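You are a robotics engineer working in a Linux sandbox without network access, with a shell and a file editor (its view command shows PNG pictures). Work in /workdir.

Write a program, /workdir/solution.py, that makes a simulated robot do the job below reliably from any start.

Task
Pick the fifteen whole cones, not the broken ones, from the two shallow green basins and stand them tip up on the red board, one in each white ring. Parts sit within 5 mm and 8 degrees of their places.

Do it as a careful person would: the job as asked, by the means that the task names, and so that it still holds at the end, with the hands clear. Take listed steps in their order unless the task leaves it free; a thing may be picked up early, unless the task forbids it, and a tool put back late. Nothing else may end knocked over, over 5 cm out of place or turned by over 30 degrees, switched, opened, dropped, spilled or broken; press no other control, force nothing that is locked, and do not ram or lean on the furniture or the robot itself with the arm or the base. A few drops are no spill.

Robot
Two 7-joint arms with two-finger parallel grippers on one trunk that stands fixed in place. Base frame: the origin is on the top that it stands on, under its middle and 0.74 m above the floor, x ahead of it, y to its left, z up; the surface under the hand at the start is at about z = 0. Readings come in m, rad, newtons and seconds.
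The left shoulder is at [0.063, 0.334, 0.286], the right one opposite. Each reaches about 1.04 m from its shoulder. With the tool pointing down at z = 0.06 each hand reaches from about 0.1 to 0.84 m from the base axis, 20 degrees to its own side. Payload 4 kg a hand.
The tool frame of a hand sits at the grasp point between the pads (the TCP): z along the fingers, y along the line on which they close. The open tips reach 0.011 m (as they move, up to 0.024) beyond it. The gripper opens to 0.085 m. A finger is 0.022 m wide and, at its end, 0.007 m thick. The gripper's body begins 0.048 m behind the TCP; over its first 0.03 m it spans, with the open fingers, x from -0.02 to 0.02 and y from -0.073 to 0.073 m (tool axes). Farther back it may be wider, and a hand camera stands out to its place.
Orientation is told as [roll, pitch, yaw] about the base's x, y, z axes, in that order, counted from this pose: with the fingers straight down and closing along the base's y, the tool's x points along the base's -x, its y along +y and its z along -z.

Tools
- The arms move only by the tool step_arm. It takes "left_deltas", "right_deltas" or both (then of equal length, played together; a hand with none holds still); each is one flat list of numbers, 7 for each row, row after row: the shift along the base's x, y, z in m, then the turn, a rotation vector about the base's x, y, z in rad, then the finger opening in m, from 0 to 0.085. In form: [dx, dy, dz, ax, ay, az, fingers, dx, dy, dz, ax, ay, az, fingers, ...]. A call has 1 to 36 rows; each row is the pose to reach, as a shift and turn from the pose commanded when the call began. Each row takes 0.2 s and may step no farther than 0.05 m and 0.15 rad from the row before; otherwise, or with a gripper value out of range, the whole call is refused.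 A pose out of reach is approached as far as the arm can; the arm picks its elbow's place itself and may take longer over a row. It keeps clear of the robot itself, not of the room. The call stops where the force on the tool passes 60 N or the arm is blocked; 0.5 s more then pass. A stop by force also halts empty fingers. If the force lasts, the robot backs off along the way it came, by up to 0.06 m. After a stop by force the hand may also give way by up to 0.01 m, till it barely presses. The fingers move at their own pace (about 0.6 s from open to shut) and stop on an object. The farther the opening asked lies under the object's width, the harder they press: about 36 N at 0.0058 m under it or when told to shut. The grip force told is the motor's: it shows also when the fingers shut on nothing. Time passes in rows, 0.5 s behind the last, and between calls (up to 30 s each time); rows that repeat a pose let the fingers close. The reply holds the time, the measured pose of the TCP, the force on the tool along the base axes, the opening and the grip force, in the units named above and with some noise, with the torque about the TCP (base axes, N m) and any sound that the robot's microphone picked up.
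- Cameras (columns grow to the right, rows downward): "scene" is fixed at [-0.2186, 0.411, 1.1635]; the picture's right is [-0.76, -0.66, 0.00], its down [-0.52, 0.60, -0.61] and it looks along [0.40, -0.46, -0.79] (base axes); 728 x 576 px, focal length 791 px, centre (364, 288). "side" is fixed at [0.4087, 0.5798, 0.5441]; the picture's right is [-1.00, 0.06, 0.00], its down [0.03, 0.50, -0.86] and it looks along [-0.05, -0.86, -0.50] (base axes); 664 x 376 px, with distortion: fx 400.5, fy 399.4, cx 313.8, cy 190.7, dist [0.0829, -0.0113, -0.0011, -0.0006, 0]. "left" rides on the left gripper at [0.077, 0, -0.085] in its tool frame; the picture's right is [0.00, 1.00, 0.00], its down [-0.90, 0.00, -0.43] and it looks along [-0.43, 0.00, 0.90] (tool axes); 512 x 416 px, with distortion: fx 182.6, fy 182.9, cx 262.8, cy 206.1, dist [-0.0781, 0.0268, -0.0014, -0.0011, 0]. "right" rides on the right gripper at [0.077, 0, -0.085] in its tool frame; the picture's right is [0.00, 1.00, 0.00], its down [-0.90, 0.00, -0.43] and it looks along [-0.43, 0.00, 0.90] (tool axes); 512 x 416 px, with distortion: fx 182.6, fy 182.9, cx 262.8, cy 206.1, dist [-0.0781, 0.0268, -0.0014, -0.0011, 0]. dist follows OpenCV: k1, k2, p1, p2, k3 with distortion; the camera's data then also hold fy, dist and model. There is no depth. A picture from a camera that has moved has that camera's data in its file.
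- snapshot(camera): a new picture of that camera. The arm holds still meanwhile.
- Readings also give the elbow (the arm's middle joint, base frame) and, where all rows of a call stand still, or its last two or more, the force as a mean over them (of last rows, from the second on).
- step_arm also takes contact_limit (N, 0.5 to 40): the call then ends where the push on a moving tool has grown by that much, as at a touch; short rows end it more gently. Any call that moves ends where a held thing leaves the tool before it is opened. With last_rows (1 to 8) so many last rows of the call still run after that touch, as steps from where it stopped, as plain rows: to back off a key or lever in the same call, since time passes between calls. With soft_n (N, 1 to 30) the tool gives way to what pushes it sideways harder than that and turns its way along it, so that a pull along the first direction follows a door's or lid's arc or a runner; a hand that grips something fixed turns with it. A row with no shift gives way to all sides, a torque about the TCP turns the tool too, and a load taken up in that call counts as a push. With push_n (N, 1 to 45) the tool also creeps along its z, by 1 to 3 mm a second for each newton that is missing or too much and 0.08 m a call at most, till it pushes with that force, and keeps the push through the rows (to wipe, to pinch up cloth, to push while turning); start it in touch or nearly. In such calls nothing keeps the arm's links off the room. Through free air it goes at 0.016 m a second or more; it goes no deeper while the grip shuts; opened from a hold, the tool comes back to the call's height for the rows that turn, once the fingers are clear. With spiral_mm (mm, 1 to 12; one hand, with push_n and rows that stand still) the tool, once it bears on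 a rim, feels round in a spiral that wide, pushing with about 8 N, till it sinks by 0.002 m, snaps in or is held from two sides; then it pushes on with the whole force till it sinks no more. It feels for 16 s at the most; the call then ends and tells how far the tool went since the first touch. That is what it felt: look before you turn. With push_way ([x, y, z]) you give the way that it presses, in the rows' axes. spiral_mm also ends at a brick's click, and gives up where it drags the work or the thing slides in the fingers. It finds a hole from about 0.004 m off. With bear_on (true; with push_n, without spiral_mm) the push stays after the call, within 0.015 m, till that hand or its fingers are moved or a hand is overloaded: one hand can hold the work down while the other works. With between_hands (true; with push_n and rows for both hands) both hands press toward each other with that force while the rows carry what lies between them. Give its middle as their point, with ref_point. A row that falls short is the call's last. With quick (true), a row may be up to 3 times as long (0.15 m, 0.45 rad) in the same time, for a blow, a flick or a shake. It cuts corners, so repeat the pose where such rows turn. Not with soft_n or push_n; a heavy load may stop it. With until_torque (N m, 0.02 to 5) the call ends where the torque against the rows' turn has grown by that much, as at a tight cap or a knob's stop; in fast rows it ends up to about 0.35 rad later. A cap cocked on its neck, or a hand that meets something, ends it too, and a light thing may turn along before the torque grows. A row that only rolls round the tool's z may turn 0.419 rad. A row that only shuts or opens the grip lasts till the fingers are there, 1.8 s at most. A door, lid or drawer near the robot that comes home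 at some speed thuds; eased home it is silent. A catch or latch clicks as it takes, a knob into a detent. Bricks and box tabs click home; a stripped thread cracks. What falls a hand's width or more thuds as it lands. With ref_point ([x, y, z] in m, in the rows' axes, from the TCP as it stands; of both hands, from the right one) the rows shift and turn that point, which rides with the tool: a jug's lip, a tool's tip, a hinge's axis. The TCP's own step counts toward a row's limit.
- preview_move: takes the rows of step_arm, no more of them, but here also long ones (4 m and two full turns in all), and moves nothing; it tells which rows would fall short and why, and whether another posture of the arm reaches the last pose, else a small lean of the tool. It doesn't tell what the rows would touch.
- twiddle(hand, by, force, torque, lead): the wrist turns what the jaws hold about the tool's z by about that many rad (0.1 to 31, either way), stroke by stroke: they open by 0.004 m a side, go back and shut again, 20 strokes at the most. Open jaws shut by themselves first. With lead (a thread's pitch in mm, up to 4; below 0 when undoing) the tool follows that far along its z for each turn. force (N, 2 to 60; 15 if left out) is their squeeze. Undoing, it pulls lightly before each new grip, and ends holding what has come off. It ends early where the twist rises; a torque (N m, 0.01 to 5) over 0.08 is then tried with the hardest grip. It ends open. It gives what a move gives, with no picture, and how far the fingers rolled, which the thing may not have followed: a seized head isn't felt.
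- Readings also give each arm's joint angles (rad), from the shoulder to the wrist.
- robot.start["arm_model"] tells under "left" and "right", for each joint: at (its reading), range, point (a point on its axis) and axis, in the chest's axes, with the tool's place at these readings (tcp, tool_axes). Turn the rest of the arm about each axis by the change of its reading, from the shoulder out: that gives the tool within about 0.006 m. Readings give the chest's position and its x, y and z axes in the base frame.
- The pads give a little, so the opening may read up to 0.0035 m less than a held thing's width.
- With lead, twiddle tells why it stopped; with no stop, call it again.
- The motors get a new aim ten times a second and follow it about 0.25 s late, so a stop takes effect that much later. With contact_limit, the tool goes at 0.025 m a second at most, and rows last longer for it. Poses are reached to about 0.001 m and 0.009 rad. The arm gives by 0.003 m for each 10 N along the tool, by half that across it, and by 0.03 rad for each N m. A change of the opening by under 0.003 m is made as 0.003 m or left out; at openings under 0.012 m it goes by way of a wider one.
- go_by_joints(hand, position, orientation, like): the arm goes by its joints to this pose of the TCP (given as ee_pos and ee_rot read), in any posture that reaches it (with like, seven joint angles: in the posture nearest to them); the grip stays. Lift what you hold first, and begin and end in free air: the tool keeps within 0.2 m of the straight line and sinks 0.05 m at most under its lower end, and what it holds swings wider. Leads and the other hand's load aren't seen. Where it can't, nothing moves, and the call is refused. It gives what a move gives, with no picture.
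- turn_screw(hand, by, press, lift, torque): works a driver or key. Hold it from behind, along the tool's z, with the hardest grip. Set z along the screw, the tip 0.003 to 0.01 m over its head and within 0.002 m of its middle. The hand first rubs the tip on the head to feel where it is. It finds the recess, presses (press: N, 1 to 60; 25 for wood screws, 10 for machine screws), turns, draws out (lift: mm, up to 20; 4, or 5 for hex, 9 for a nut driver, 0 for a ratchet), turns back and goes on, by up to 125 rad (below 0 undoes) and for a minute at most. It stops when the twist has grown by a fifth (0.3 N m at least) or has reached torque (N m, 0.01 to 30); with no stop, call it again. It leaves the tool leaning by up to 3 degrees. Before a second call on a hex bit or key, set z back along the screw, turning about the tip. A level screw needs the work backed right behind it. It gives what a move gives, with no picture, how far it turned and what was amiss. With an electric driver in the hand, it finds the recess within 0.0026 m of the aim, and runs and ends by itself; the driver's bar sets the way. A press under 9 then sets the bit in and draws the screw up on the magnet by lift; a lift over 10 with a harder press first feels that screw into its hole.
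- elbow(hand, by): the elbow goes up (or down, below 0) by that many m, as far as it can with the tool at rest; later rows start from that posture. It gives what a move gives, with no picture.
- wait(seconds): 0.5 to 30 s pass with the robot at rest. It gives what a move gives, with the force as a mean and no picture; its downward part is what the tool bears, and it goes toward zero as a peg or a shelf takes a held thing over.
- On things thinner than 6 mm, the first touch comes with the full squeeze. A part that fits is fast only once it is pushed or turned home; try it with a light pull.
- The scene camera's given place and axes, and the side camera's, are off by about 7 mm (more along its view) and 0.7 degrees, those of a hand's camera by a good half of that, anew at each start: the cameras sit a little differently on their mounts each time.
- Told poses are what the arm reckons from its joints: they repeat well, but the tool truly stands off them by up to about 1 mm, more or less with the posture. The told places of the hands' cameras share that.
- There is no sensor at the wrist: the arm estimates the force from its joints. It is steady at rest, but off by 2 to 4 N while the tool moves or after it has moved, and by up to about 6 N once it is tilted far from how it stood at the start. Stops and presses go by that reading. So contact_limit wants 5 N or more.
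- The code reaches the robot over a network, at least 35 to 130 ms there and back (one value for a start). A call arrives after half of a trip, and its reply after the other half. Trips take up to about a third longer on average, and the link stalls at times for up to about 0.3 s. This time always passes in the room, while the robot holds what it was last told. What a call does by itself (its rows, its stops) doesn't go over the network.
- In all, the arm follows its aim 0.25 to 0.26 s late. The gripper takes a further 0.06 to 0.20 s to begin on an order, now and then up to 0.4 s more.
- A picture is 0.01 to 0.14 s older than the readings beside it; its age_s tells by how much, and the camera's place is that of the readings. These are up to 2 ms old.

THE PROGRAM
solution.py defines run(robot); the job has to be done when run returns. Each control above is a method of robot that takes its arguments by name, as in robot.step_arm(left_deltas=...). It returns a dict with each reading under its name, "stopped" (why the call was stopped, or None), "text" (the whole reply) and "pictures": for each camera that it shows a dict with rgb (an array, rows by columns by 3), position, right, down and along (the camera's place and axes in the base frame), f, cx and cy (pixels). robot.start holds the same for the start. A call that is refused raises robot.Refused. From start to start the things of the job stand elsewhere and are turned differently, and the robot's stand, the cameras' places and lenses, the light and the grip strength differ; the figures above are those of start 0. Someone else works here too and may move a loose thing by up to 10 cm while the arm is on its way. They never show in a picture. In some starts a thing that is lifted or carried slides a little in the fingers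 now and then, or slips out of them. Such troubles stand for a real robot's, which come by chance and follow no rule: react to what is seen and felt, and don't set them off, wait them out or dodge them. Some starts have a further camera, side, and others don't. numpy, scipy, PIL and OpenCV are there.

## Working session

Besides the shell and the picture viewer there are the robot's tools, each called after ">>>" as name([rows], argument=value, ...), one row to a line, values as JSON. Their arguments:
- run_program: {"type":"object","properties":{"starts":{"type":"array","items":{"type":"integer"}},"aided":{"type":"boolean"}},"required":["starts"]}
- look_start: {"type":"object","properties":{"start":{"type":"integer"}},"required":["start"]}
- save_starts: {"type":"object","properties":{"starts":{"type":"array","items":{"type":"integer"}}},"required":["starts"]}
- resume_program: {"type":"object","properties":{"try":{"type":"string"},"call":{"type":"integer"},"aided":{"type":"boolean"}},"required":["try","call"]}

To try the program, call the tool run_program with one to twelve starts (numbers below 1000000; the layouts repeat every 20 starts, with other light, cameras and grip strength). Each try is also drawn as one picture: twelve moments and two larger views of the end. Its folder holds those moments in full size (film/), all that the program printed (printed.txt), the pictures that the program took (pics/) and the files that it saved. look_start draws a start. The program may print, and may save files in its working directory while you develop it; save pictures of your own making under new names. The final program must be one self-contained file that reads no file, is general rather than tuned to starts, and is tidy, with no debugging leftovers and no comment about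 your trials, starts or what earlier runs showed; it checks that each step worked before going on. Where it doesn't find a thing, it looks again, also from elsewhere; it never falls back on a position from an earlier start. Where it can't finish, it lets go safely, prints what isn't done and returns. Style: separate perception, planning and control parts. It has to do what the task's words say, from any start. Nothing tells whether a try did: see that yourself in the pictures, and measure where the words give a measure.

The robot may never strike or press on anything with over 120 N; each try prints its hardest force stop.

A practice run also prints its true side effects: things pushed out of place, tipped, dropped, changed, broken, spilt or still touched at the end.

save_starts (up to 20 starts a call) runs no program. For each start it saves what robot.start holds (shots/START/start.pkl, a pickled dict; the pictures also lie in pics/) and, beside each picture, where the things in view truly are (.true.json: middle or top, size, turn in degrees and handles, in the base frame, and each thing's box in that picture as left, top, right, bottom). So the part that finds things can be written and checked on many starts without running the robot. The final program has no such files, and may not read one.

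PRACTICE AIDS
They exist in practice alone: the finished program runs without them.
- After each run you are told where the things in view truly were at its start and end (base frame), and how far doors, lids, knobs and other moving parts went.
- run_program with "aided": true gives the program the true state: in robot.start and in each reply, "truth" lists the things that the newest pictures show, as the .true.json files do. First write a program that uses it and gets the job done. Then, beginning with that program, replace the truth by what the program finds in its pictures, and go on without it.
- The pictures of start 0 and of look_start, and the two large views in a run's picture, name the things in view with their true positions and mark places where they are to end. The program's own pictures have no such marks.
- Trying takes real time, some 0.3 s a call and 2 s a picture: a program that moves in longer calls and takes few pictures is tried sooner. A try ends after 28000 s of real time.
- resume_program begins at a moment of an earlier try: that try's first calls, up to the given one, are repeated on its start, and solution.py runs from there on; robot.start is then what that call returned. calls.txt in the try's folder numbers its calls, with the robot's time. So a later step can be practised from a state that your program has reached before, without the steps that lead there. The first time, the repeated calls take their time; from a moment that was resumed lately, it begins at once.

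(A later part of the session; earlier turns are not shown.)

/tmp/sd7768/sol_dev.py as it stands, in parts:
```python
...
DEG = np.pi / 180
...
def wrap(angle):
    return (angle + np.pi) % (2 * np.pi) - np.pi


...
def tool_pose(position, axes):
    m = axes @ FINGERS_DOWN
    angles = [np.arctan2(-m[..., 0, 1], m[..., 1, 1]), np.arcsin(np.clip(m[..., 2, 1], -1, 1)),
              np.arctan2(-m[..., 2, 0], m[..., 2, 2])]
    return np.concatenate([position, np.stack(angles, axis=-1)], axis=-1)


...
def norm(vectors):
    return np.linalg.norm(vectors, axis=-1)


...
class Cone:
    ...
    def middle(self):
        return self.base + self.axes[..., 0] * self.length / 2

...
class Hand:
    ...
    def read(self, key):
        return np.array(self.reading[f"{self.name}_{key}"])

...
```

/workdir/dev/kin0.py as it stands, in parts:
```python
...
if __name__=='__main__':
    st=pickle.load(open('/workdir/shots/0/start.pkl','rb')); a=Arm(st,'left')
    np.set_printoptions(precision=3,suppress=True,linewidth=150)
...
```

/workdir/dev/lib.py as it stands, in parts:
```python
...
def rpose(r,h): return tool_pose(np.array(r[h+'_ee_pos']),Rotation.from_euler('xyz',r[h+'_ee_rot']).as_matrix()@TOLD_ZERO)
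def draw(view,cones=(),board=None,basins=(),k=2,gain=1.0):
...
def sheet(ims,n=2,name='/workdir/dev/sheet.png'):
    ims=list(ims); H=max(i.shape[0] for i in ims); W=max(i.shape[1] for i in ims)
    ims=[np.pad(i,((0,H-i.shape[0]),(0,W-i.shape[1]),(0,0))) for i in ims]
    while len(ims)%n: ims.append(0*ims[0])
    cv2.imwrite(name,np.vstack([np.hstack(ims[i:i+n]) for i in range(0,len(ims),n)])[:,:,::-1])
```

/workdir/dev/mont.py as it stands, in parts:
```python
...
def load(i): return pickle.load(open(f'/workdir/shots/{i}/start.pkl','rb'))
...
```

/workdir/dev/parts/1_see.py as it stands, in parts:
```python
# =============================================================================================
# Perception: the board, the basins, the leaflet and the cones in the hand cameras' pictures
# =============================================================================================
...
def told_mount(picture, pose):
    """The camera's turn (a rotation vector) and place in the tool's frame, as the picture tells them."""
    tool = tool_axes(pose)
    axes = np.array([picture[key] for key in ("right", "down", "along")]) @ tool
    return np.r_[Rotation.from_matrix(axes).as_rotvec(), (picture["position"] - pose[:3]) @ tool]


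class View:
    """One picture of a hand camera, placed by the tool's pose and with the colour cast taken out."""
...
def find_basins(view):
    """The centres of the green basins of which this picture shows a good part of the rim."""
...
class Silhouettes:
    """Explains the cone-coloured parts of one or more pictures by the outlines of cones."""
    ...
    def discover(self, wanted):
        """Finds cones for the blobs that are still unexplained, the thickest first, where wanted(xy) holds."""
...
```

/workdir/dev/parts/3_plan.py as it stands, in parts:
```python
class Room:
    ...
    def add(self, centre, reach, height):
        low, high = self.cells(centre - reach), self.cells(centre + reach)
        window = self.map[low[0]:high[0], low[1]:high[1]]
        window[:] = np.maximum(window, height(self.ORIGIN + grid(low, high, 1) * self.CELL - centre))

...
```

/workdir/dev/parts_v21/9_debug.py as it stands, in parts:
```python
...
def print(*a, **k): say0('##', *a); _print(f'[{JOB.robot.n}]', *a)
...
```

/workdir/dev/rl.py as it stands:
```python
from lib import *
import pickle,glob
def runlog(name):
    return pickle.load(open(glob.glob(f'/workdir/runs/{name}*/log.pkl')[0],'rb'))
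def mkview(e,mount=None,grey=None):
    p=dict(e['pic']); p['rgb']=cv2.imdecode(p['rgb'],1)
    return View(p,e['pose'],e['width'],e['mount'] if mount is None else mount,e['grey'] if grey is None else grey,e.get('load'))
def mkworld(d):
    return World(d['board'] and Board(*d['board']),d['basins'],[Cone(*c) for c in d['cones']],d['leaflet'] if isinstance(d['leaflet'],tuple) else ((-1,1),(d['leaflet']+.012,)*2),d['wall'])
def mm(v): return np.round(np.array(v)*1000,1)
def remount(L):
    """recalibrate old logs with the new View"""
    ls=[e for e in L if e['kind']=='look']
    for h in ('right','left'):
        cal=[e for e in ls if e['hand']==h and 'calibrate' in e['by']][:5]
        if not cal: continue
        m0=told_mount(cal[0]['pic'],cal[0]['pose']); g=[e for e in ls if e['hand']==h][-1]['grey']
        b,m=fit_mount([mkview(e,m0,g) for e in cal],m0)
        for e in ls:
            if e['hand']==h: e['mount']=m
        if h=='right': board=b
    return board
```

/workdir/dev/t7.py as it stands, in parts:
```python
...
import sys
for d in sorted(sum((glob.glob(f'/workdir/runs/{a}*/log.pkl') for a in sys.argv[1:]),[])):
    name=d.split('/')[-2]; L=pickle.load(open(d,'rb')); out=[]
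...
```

```bash
cd /workdir; ls shots/0 shots/0/pics | head -30; find shots/0 -name '*true*' | head -3 | while read f; do echo $f; head -c 900 $f; echo; done; cmp solution.py runs/023_start390/solution.py && echo same; ls runs | tail -12
```

```text
shots/0:
pics
start.pkl

shots/0/pics:
000_left.json
000_left.png
000_left.true.json
000_right.json
000_right.png
000_right.true.json
000_scene.json
000_scene.png
000_scene.true.json
000_side.json
000_side.png
000_side.true.json
shots/0/pics/000_side.true.json
{"time_s": 0.0, "things": [{"name": "whole cone", "centre": [0.245, 0.125, 0.01], "size": [0.019, 0.019, 0.042], "yaw": -76.0, "tilt": 99, "foot_top_z": [-0.003, 0.023], "box": [388, 313, 405, 339]}, {"name": "whole cone", "centre": [0.224, 0.007, 0.01], "size": [0.019, 0.019, 0.042], "yaw": -106.0, "tilt": 99, "foot_top_z": [-0.003, 0.023], "box": [390, 267, 400, 287]}, {"name": "whole cone", "centre": [0.292, 0.022, 0.01], "size": [0.019, 0.019, 0.042], "yaw": 0.0, "tilt": 99, "foot_top_z": [-0.003, 0.023], "box": [349, 279, 372, 289]}, {"name": "whole cone", "centre": [0.304, -0.031, 0.01], "size": [0.019, 0.019, 0.042], "yaw": 14.0, "tilt": 99, "foot_top_z": [-0.003, 0.023], "box": [340, 262, 361, 271]}, {"name": "whole cone", "centre": [0.304, 0.082, 0.01], "size": [0.019, 0.019, 0.042], "yaw": 129.0, "tilt": 99, "foot_top_z": [-0.003, 0.023], "box": [350, 302, 372, 319]}, {"name": 
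shots/0/pics/000_scene.true.json
{"time_s": 0.0, "things": [{"name": "whole cone", "centre": [0.245, 0.125, 0.01], "size": [0.019, 0.019, 0.042], "yaw": -76.0, "tilt": 99, "foot_top_z": [-0.003, 0.023], "box": [232, 475, 252, 502]}, {"name": "whole cone", "centre": [0.224, 0.007, 0.01], "size": [0.019, 0.019, 0.042], "yaw": -106.0, "tilt": 99, "foot_top_z": [-0.003, 0.023], "box": [291, 433, 316, 453]}, {"name": "whole cone", "centre": [0.292, 0.022, 0.01], "size": [0.019, 0.019, 0.042], "yaw": 0.0, "tilt": 99, "foot_top_z": [-0.003, 0.023], "box": [253, 414, 276, 435]}, {"name": "whole cone", "centre": [0.304, -0.031, 0.01], "size": [0.019, 0.019, 0.042], "yaw": 14.0, "tilt": 99, "foot_top_z": [-0.003, 0.023], "box": [270, 390, 295, 407]}, {"name": "whole cone", "centre": [0.304, 0.082, 0.01], "size": [0.019, 0.019, 0.042], "yaw": 129.0, "tilt": 99, "foot_top_z": [-0.003, 0.023], "box": [225, 436, 238, 461]}, {"name": 
shots/0/pics/000_right.true.json
{"time_s": 0.0, "things": [{"name": "whole cone", "centre": [0.245, 0.125, 0.01], "size": [0.019, 0.019, 0.042], "yaw": -76.0, "tilt": 99, "foot_top_z": [-0.003, 0.023]}, {"name": "whole cone", "centre": [0.224, 0.007, 0.01], "size": [0.019, 0.019, 0.042], "yaw": -106.0, "tilt": 99, "foot_top_z": [-0.003, 0.023]}, {"name": "whole cone", "centre": [0.292, 0.022, 0.01], "size": [0.019, 0.019, 0.042], "yaw": 0.0, "tilt": 99, "foot_top_z": [-0.003, 0.023], "box": [527, 103, 534, 112]}, {"name": "whole cone", "centre": [0.304, -0.031, 0.01], "size": [0.019, 0.019, 0.042], "yaw": 14.0, "tilt": 99, "foot_top_z": [-0.003, 0.023], "box": [499, 96, 516, 120]}, {"name": "whole cone", "centre": [0.304, 0.082, 0.01], "size": [0.019, 0.019, 0.042], "yaw": 129.0, "tilt": 99, "foot_top_z": [-0.003, 0.023]}, {"name": "whole cone", "centre":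 [0.307, 0.144, 0.01], "size": [0.019, 0.019, 0.042], "yaw": -8.0
same
022_start103
022_start116
023_start200
023_start221
023_start242
023_start264
023_start285
023_start306
023_start327
023_start348
023_start369
023_start390
```

```bash
cd /workdir; python3 - <<'E'
import json,glob,collections
print(collections.Counter(t['name'] for f in glob.glob('shots/*/pics/*.true.json') for t in json.load(open(f))['things']))
E
ls runs | head -80 | tr '\n' ' '; head -c 600 runs/023_start200/pics/000_scene.json; ls runs/023_start200/pics | tail -4
```

```text
Counter({'whole cone': 1200, 'broken cone': 56, 'shallow basin': 16, 'cone leaflet': 8})
002_start0 003_start0 004_start0 005_start0 006_start0 007_start0 007_start1 007_start8 008_start20 008_start21 008_start22 008_start23 008_start24 008_start25 008_start26 008_start27 008_start28 008_start29 009_start0 010_start0 010_start28 011_start0 012_start30 012_start31 012_start32 012_start33 012_start34 012_start35 012_start36 012_start37 012_start38 012_start39 012_start41 012_start42 013_start30 013_start41 014_start31 014_start32 014_start33 014_start34 014_start35 014_start36 014_start37 014_start38 014_start39 014_start42 014_start43 014_start44 015_start52 015_start55 016_start45 016_start46 017_start47 017_start48 017_start49 017_start60 018_start61 019_start67 019_start69 020_start63 020_start70 021_start71 021_start72 021_start74 021_start78 022_start103 022_start116 023_start200 023_start221 023_start242 023_start264 023_start285 023_start306 023_start327 023_start348 023_start369 023_start390 {"position": [0.5895, 0.3591, 0.7871], "right": [-0.8097, 0.5868, 0.0], "down": [0.4441, 0.6128, -0.6537], "along": [-0.3836, -0.5293, -0.7568], "f": 588.2, "cx": 364.0, "cy": 288.0, "age_s": 0.058}806_right.json
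806_right.png
808_right.json
808_right.png
```

```bash
cd /workdir/dev; python3 - <<'E'
import pickle,glob,collections,numpy as np
B=collections.defaultdict(set)
for d in sorted(glob.glob('/workdir/runs/*/log.pkl')):
    s=int(d.split('start')[1].split('/')[0])
    try: L=pickle.load(open(d,'rb'))
    except Exception as e: continue
    for e in L:
        if isinstance(e,dict):
            for t in e.get('truth') or []:
                if t['name']=='ring board': B[s%20].add((*t['centre'][:2],t['yaw']))
for k in sorted(B): print(k,sorted(B[k]))
E
```

```text
0 [(0.345, -0.26, -90.0)]
1 [(0.345, 0.04, -90.0)]
2 [(0.345, -0.06, -90.0)]
3 [(0.345, -0.31, -90.0)]
4 [(0.345, -0.36, -90.0)]
5 [(0.345, -0.26, -90.0)]
6 [(0.345, -0.36, -90.0)]
7 [(0.345, -0.26, -90.0)]
8 [(0.295, -0.41, -90.0)]
9 [(0.345, -0.41, -90.0)]
10 [(0.345, -0.21, -90.0)]
11 [(0.345, -0.31, -90.0)]
12 [(0.345, -0.31, -90.0), (0.346, -0.31, -90.0)]
13 [(0.345, -0.26, -90.0)]
14 [(0.295, -0.26, -90.0)]
15 [(0.295, -0.36, -90.0)]
16 [(0.345, -0.36, -90.0)]
17 [(0.295, -0.26, -90.0)]
18 [(0.295, -0.26, -90.0)]
19 [(0.345, -0.06, -90.0)]
```

```bash
cd /workdir/dev; cat > verify.py <<'E'
import numpy as np
B={0:(345,-260),1:(345,40),2:(345,-60),3:(345,-310),4:(345,-360),5:(345,-260),6:(345,-360),7:(345,-260),8:(295,-410),9:(345,-410),10:(345,-210),11:(345,-310),12:(345,-310),13:(345,-260),14:(295,-260),15:(295,-360),16:(345,-360),17:(295,-260),18:(295,-260),19:(345,-60)}
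for line in open('ends.txt'):
    s,v=line.split(':'); s=int(s); P=np.array(v.split(),float).reshape(-1,2)
    R=np.array([(i*40,j*40) for i in(-1,0,1) for j in range(-2,3)])+B[s%20]
    D=np.linalg.norm(P[:,None]-R,axis=2)
    print(s,'cones',len(P),'rings filled',len(set(D.argmin(1))),'worst miss mm',D.min(1).max().round(1))
E
cat > ends.txt <<'E'
103: 305 -230 384 -309 385 -231 385 -390 306 -389 305 -309 345 -230 346 -349 386 -270 345 -270 305 -349 345 -390 346 -310 385 -350 305 -270
116: 305 -401 385 -359 386 -400 386 -439 345 -280 304 -320 346 -319 385 -280 346 -440 305 -361 306 -280 345 -359 345 -401 385 -320 306 -440
200: 305 -301 384 -260 306 -340 385 -340 343 -220 304 -180 345 -260 386 -221 385 -180 305 -260 306 -219 345 -340 346 -300 385 -299 345 -181
221: 344 119 385 0 385 40 386 -40 305 80 305 120 345 81 386 121 345 -40 305 1 305 41 345 1 345 40 386 80 304 -40
242: 304 -101 344 -141 387 19 385 -141 306 -140 306 19 345 -22 386 -22 386 -61 344 -61 306 -21 346 -101 346 19 387 -100 306 -60
264: 306 -280 385 -320 346 -440 385 -439 305 -400 306 -320 344 -281 346 -400 385 -359 345 -360 306 -359 385 -280 346 -320 386 -399 306 -440
285: 306 -260 385 -220 385 -299 385 -340 345 -180 305 -220 345 -299 385 -260 306 -181 345 -220 306 -300 344 -339 305 -340
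306: 306 -280 386 -400 346 -399 386 -320 305 -399 304 -320 306 -360 345 -281 385 -360 346 -360 305 -439 384 -281 345 -440 385 -441 346 -320
327: 305 -220 384 -180 386 -260 385 -339 345 -180 305 -180 345 -300 385 -300 346 -340 305 -300 305 -340 345 -260 346 -220 386 -220 305 -260
348: 255 -409 295 -490 335 -371 335 -490 296 -330 255 -329 295 -411 336 -410 336 -330 255 -489 255 -370 295 -451 295 -370 335 -450 255 -449
369: 304 -331 345 -370 386 -369 386 -489 305 -490 306 -450 386 -329 385 -450 345 -448 305 -410 304 -369 345 -409 345 -489 385 -408 345 -329
390: 306 -289 386 -250 385 -170 385 -290 346 -131 306 -130 346 -169 345 -249 386 -210 346 -289 305 -211 345 -210 306 -251 385 -131 306 -171
E
python3 verify.py; python3 - <<'E'
import cv2,glob,numpy as np
ims=[]
for d in sorted(glob.glob('/workdir/runs/02[23]_*')):
    im=cv2.imread(sorted(glob.glob(d+'/film/*.png'))[-1]); im=cv2.resize(im,(485,384),interpolation=cv2.INTER_AREA)
    cv2.putText(im,d[-3:],(5,25),0,.9,(0,255,255),2); ims.append(im)
cv2.imwrite('sheet.png',np.vstack([np.hstack(ims[i:i+4]) for i in range(0,12,4)]))
E
```

```text
103 cones 15 rings filled 15 worst miss mm 1.4
116 cones 15 rings filled 15 worst miss mm 1.4
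200 cones 15 rings filled 15 worst miss mm 2.0
221 cones 15 rings filled 15 worst miss mm 1.4
242 cones 15 rings filled 15 worst miss mm 2.2
264 cones 15 rings filled 15 worst miss mm 1.4
285 cones 13 rings filled 13 worst miss mm 1.4
306 cones 15 rings filled 15 worst miss mm 1.4
327 cones 15 rings filled 15 worst miss mm 1.0
348 cones 15 rings filled 15 worst miss mm 1.0
369 cones 15 rings filled 15 worst miss mm 2.0
390 cones 15 rings filled 15 worst miss mm 1.4
```

View /workdir/dev/sheet.png

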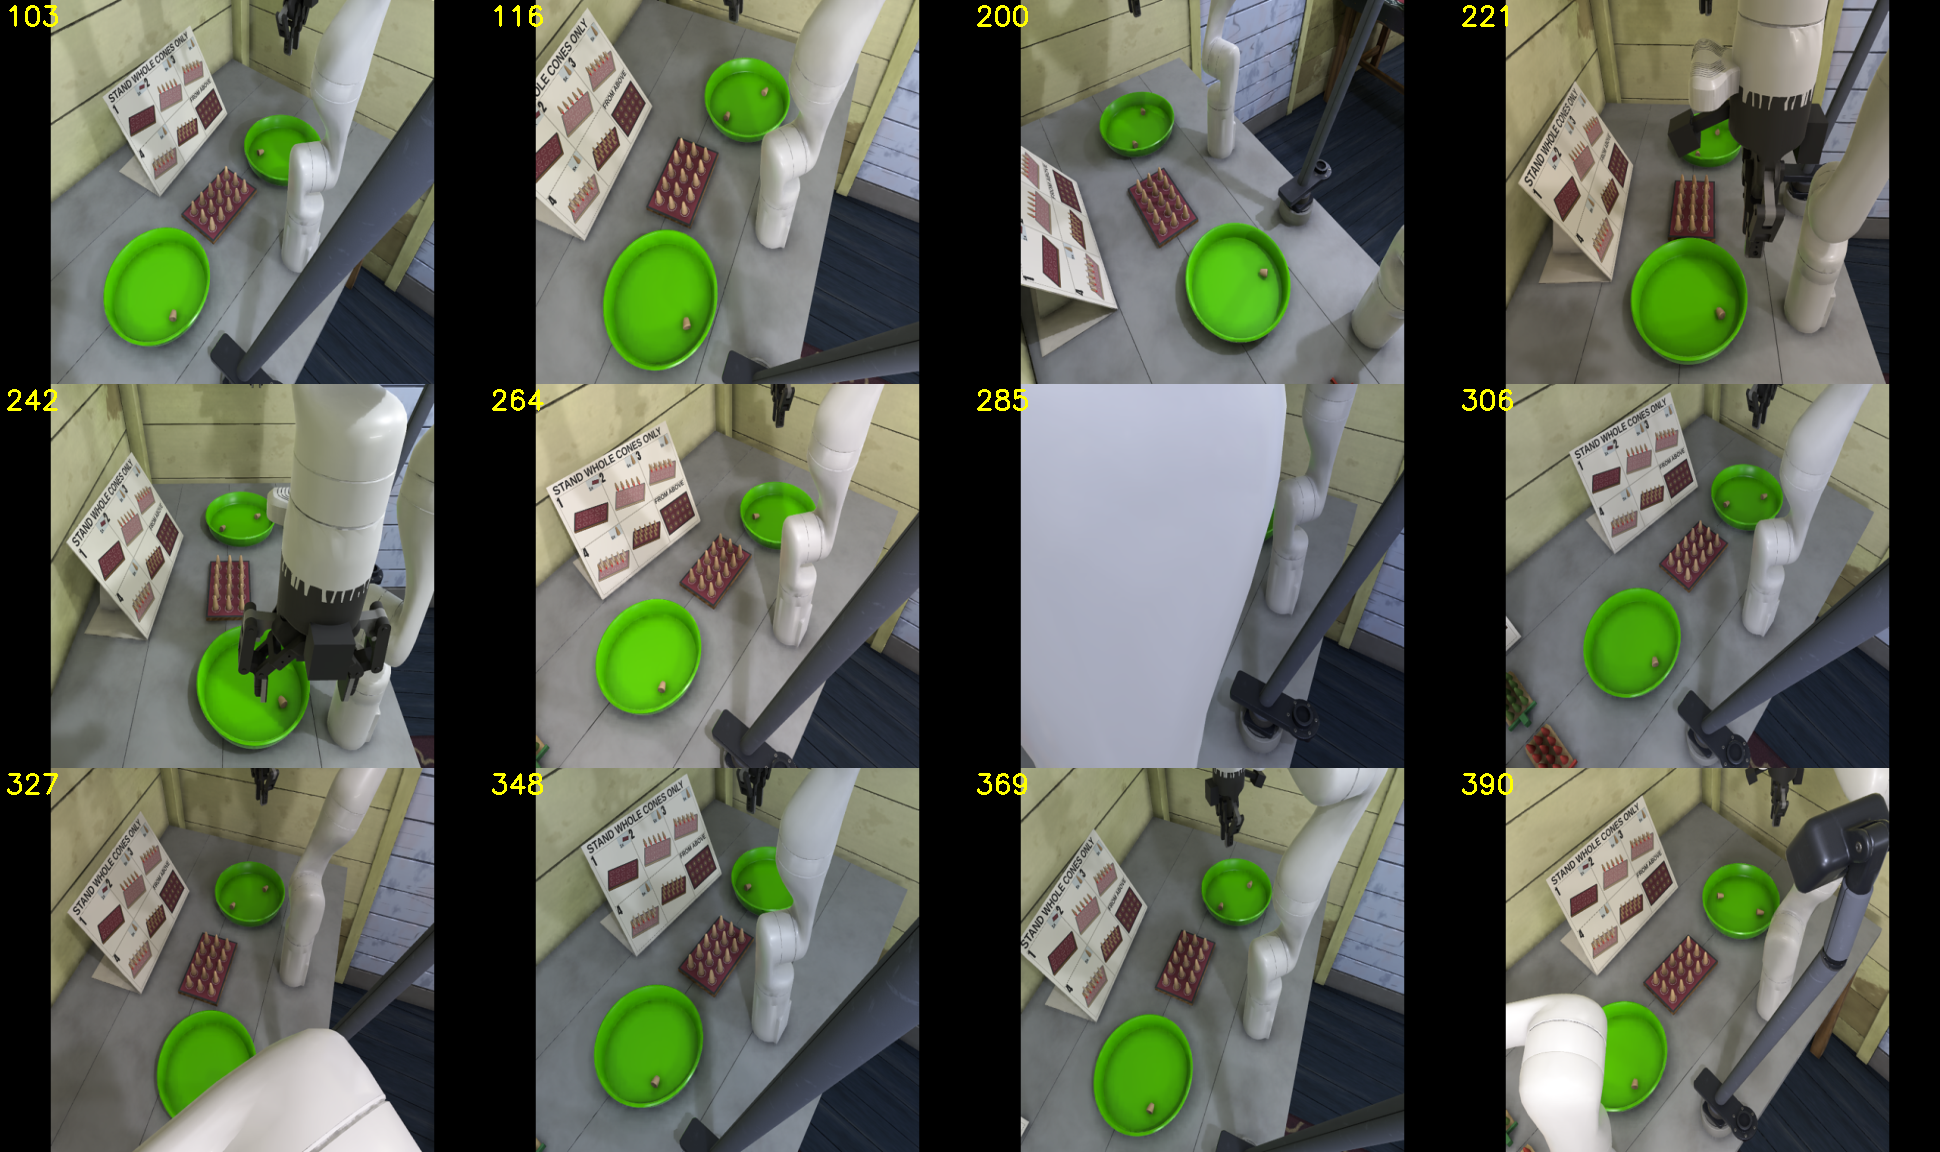

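View /workdir/runs/023_start285/film.png

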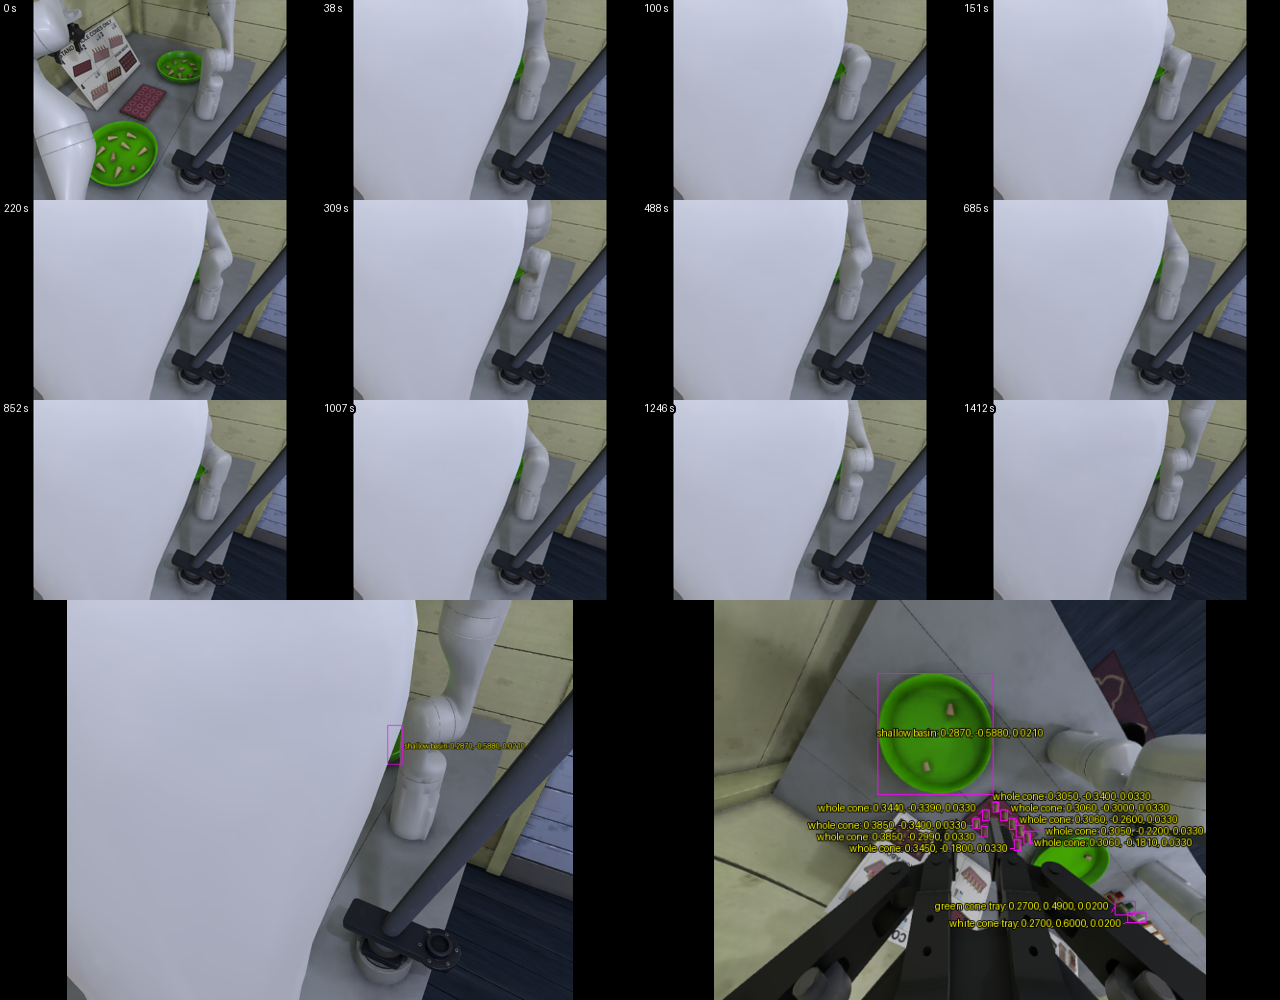

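```bash
cd /workdir/dev; cat > t8.py <<'E'
# end state of un-aided runs from their saved hand pictures: stumps against the layout's true start places
from rl import *
import json,sys
st=pickle.load(open('/workdir/shots/0/start.pkl','rb')); M=told_mount(st['pictures']['right'],rpose(st,'right'))
def load(f):
    p=json.load(open(f)); p['rgb']=cv2.imread(f[:-4]+'png')[:,:,::-1]
    A=np.array([p[k] for k in('right','down','along')]); tool=A.T@Rotation.from_rotvec(M[:3]).as_matrix()
    return View(p,tool_pose(np.array(p['position'])-tool@M[3:],tool),.032,M,None)
def layout(k):
    for d in sorted(glob.glob('/workdir/runs/0[012]*/log.pkl'),reverse=True):
        if int(d.split('start')[1].split('/')[0])%20!=k: continue
        L=pickle.load(open(d,'rb')); W=[e for e in L if e['kind']=='world']
        if not W: continue
        T={}
        for e in L:
            if e['kind']=='look' and e['n']<=W[0]['n']:
                for t in e['truth']:
                    if t['name']=='broken cone': T[tuple(t['centre'])]=t
        if len(T)==3: return mkworld(W[0]['world']),list(T.values())
ims=[]
for d in sorted(sum((glob.glob(f'/workdir/runs/{a}*') for a in sys.argv[1:]),[])):
    s=int(d.split('start')[1]); W,T=layout(s%20); W.cones=[]
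    F=sorted((f for f in glob.glob(d+'/pics/*.json') if '000_' not in f),key=lambda f:int(f.split('/')[-1].split('_')[0]))[-6:]
    V=[load(f) for f in F]; found=[]
    for b in W.basins:
        v=min(V,key=lambda v:norm(v.position[:2]-b)); bb=min(find_basins(v),key=lambda r:norm(r-b))
        W2=copy(W); W2.basins=[bb]
        found+=[replace(c,spot=c.spot+b-bb) for c in Silhouettes([v],W2).discover(lambda xy:norm(xy-bb)<.125)]
    out=[]
    for t in T:
        c=min(found,key=lambda c:norm(c.middle-t['centre']))
        out.append(f"{norm(c.middle[:2]-t['centre'][:2])*1000:.0f}mm/{abs(wrap(2*(c.yaw-t['yaw']*DEG))/2/DEG):.0f}deg")
    print(s,'left in basins',''.join('w' if c.whole else 'b' for c in found),out,flush=True)
    if s==285: ims=[crop for v in V[:2] for crop in [draw(v,board=None,k=2)[60:560,200:850]]]
if ims: sheet(ims)
E
OMP_NUM_THREADS=1 timeout 560 python3 t8.py 022 023
```

```text
Traceback (most recent call last):
  File "/workdir/dev/t8.py", line 22, in <module>
    s=int(d.split('start')[1]); W,T=layout(s%20); W.cones=[]
                                ^^^
TypeError: cannot unpack non-iterable NoneType object
```

View /workdir/dev/sheet.png

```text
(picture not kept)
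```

```bash
cd /workdir/dev; python3 - <<'E'
s=open('t8.py').read()
a=s.index("        T={}\n"); b=s.index("ims=[]\nfor d")
s=s[:a]+"""        w=mkworld(W[0]['world']); T=[dict(centre=c.middle,yaw=c.yaw/DEG) for c in w.cones if not c.whole]
        if len(T)==3 and len(w.cones)==18: return w,T
"""+s[b:]
open('t8.py','w').write(s)
E
rm sheet.png; OMP_NUM_THREADS=1 timeout 560 python3 t8.py 022 023; ls sheet.png
```

```text
103 left in basins bbb ['1mm/1deg', '3mm/3deg', '1mm/1deg']
116 left in basins bbb ['1mm/1deg', '1mm/1deg', '2mm/0deg']
200 left in basins bbb ['4mm/0deg', '8mm/1deg', '6mm/1deg']
221 left in basins bbb ['1mm/1deg', '3mm/2deg', '3mm/8deg']
242 left in basins bbb ['1mm/0deg', '1mm/1deg', '1mm/3deg']
264 left in basins bbb ['2mm/0deg', '1mm/0deg', '1mm/5deg']
285 left in basins bbb ['1mm/0deg', '1mm/1deg', '1mm/3deg']
306 left in basins bbb ['1mm/1deg', '2mm/1deg', '3mm/1deg']
327 left in basins bbb ['1mm/2deg', '2mm/3deg', '1mm/5deg']
348 left in basins bbb ['1mm/1deg', '3mm/1deg', '1mm/0deg']
369 left in basins bbb ['2mm/3deg', '4mm/0deg', '1mm/2deg']
390 left in basins bbb ['4mm/1deg', '5mm/1deg', '5mm/0deg']
sheet.png
```

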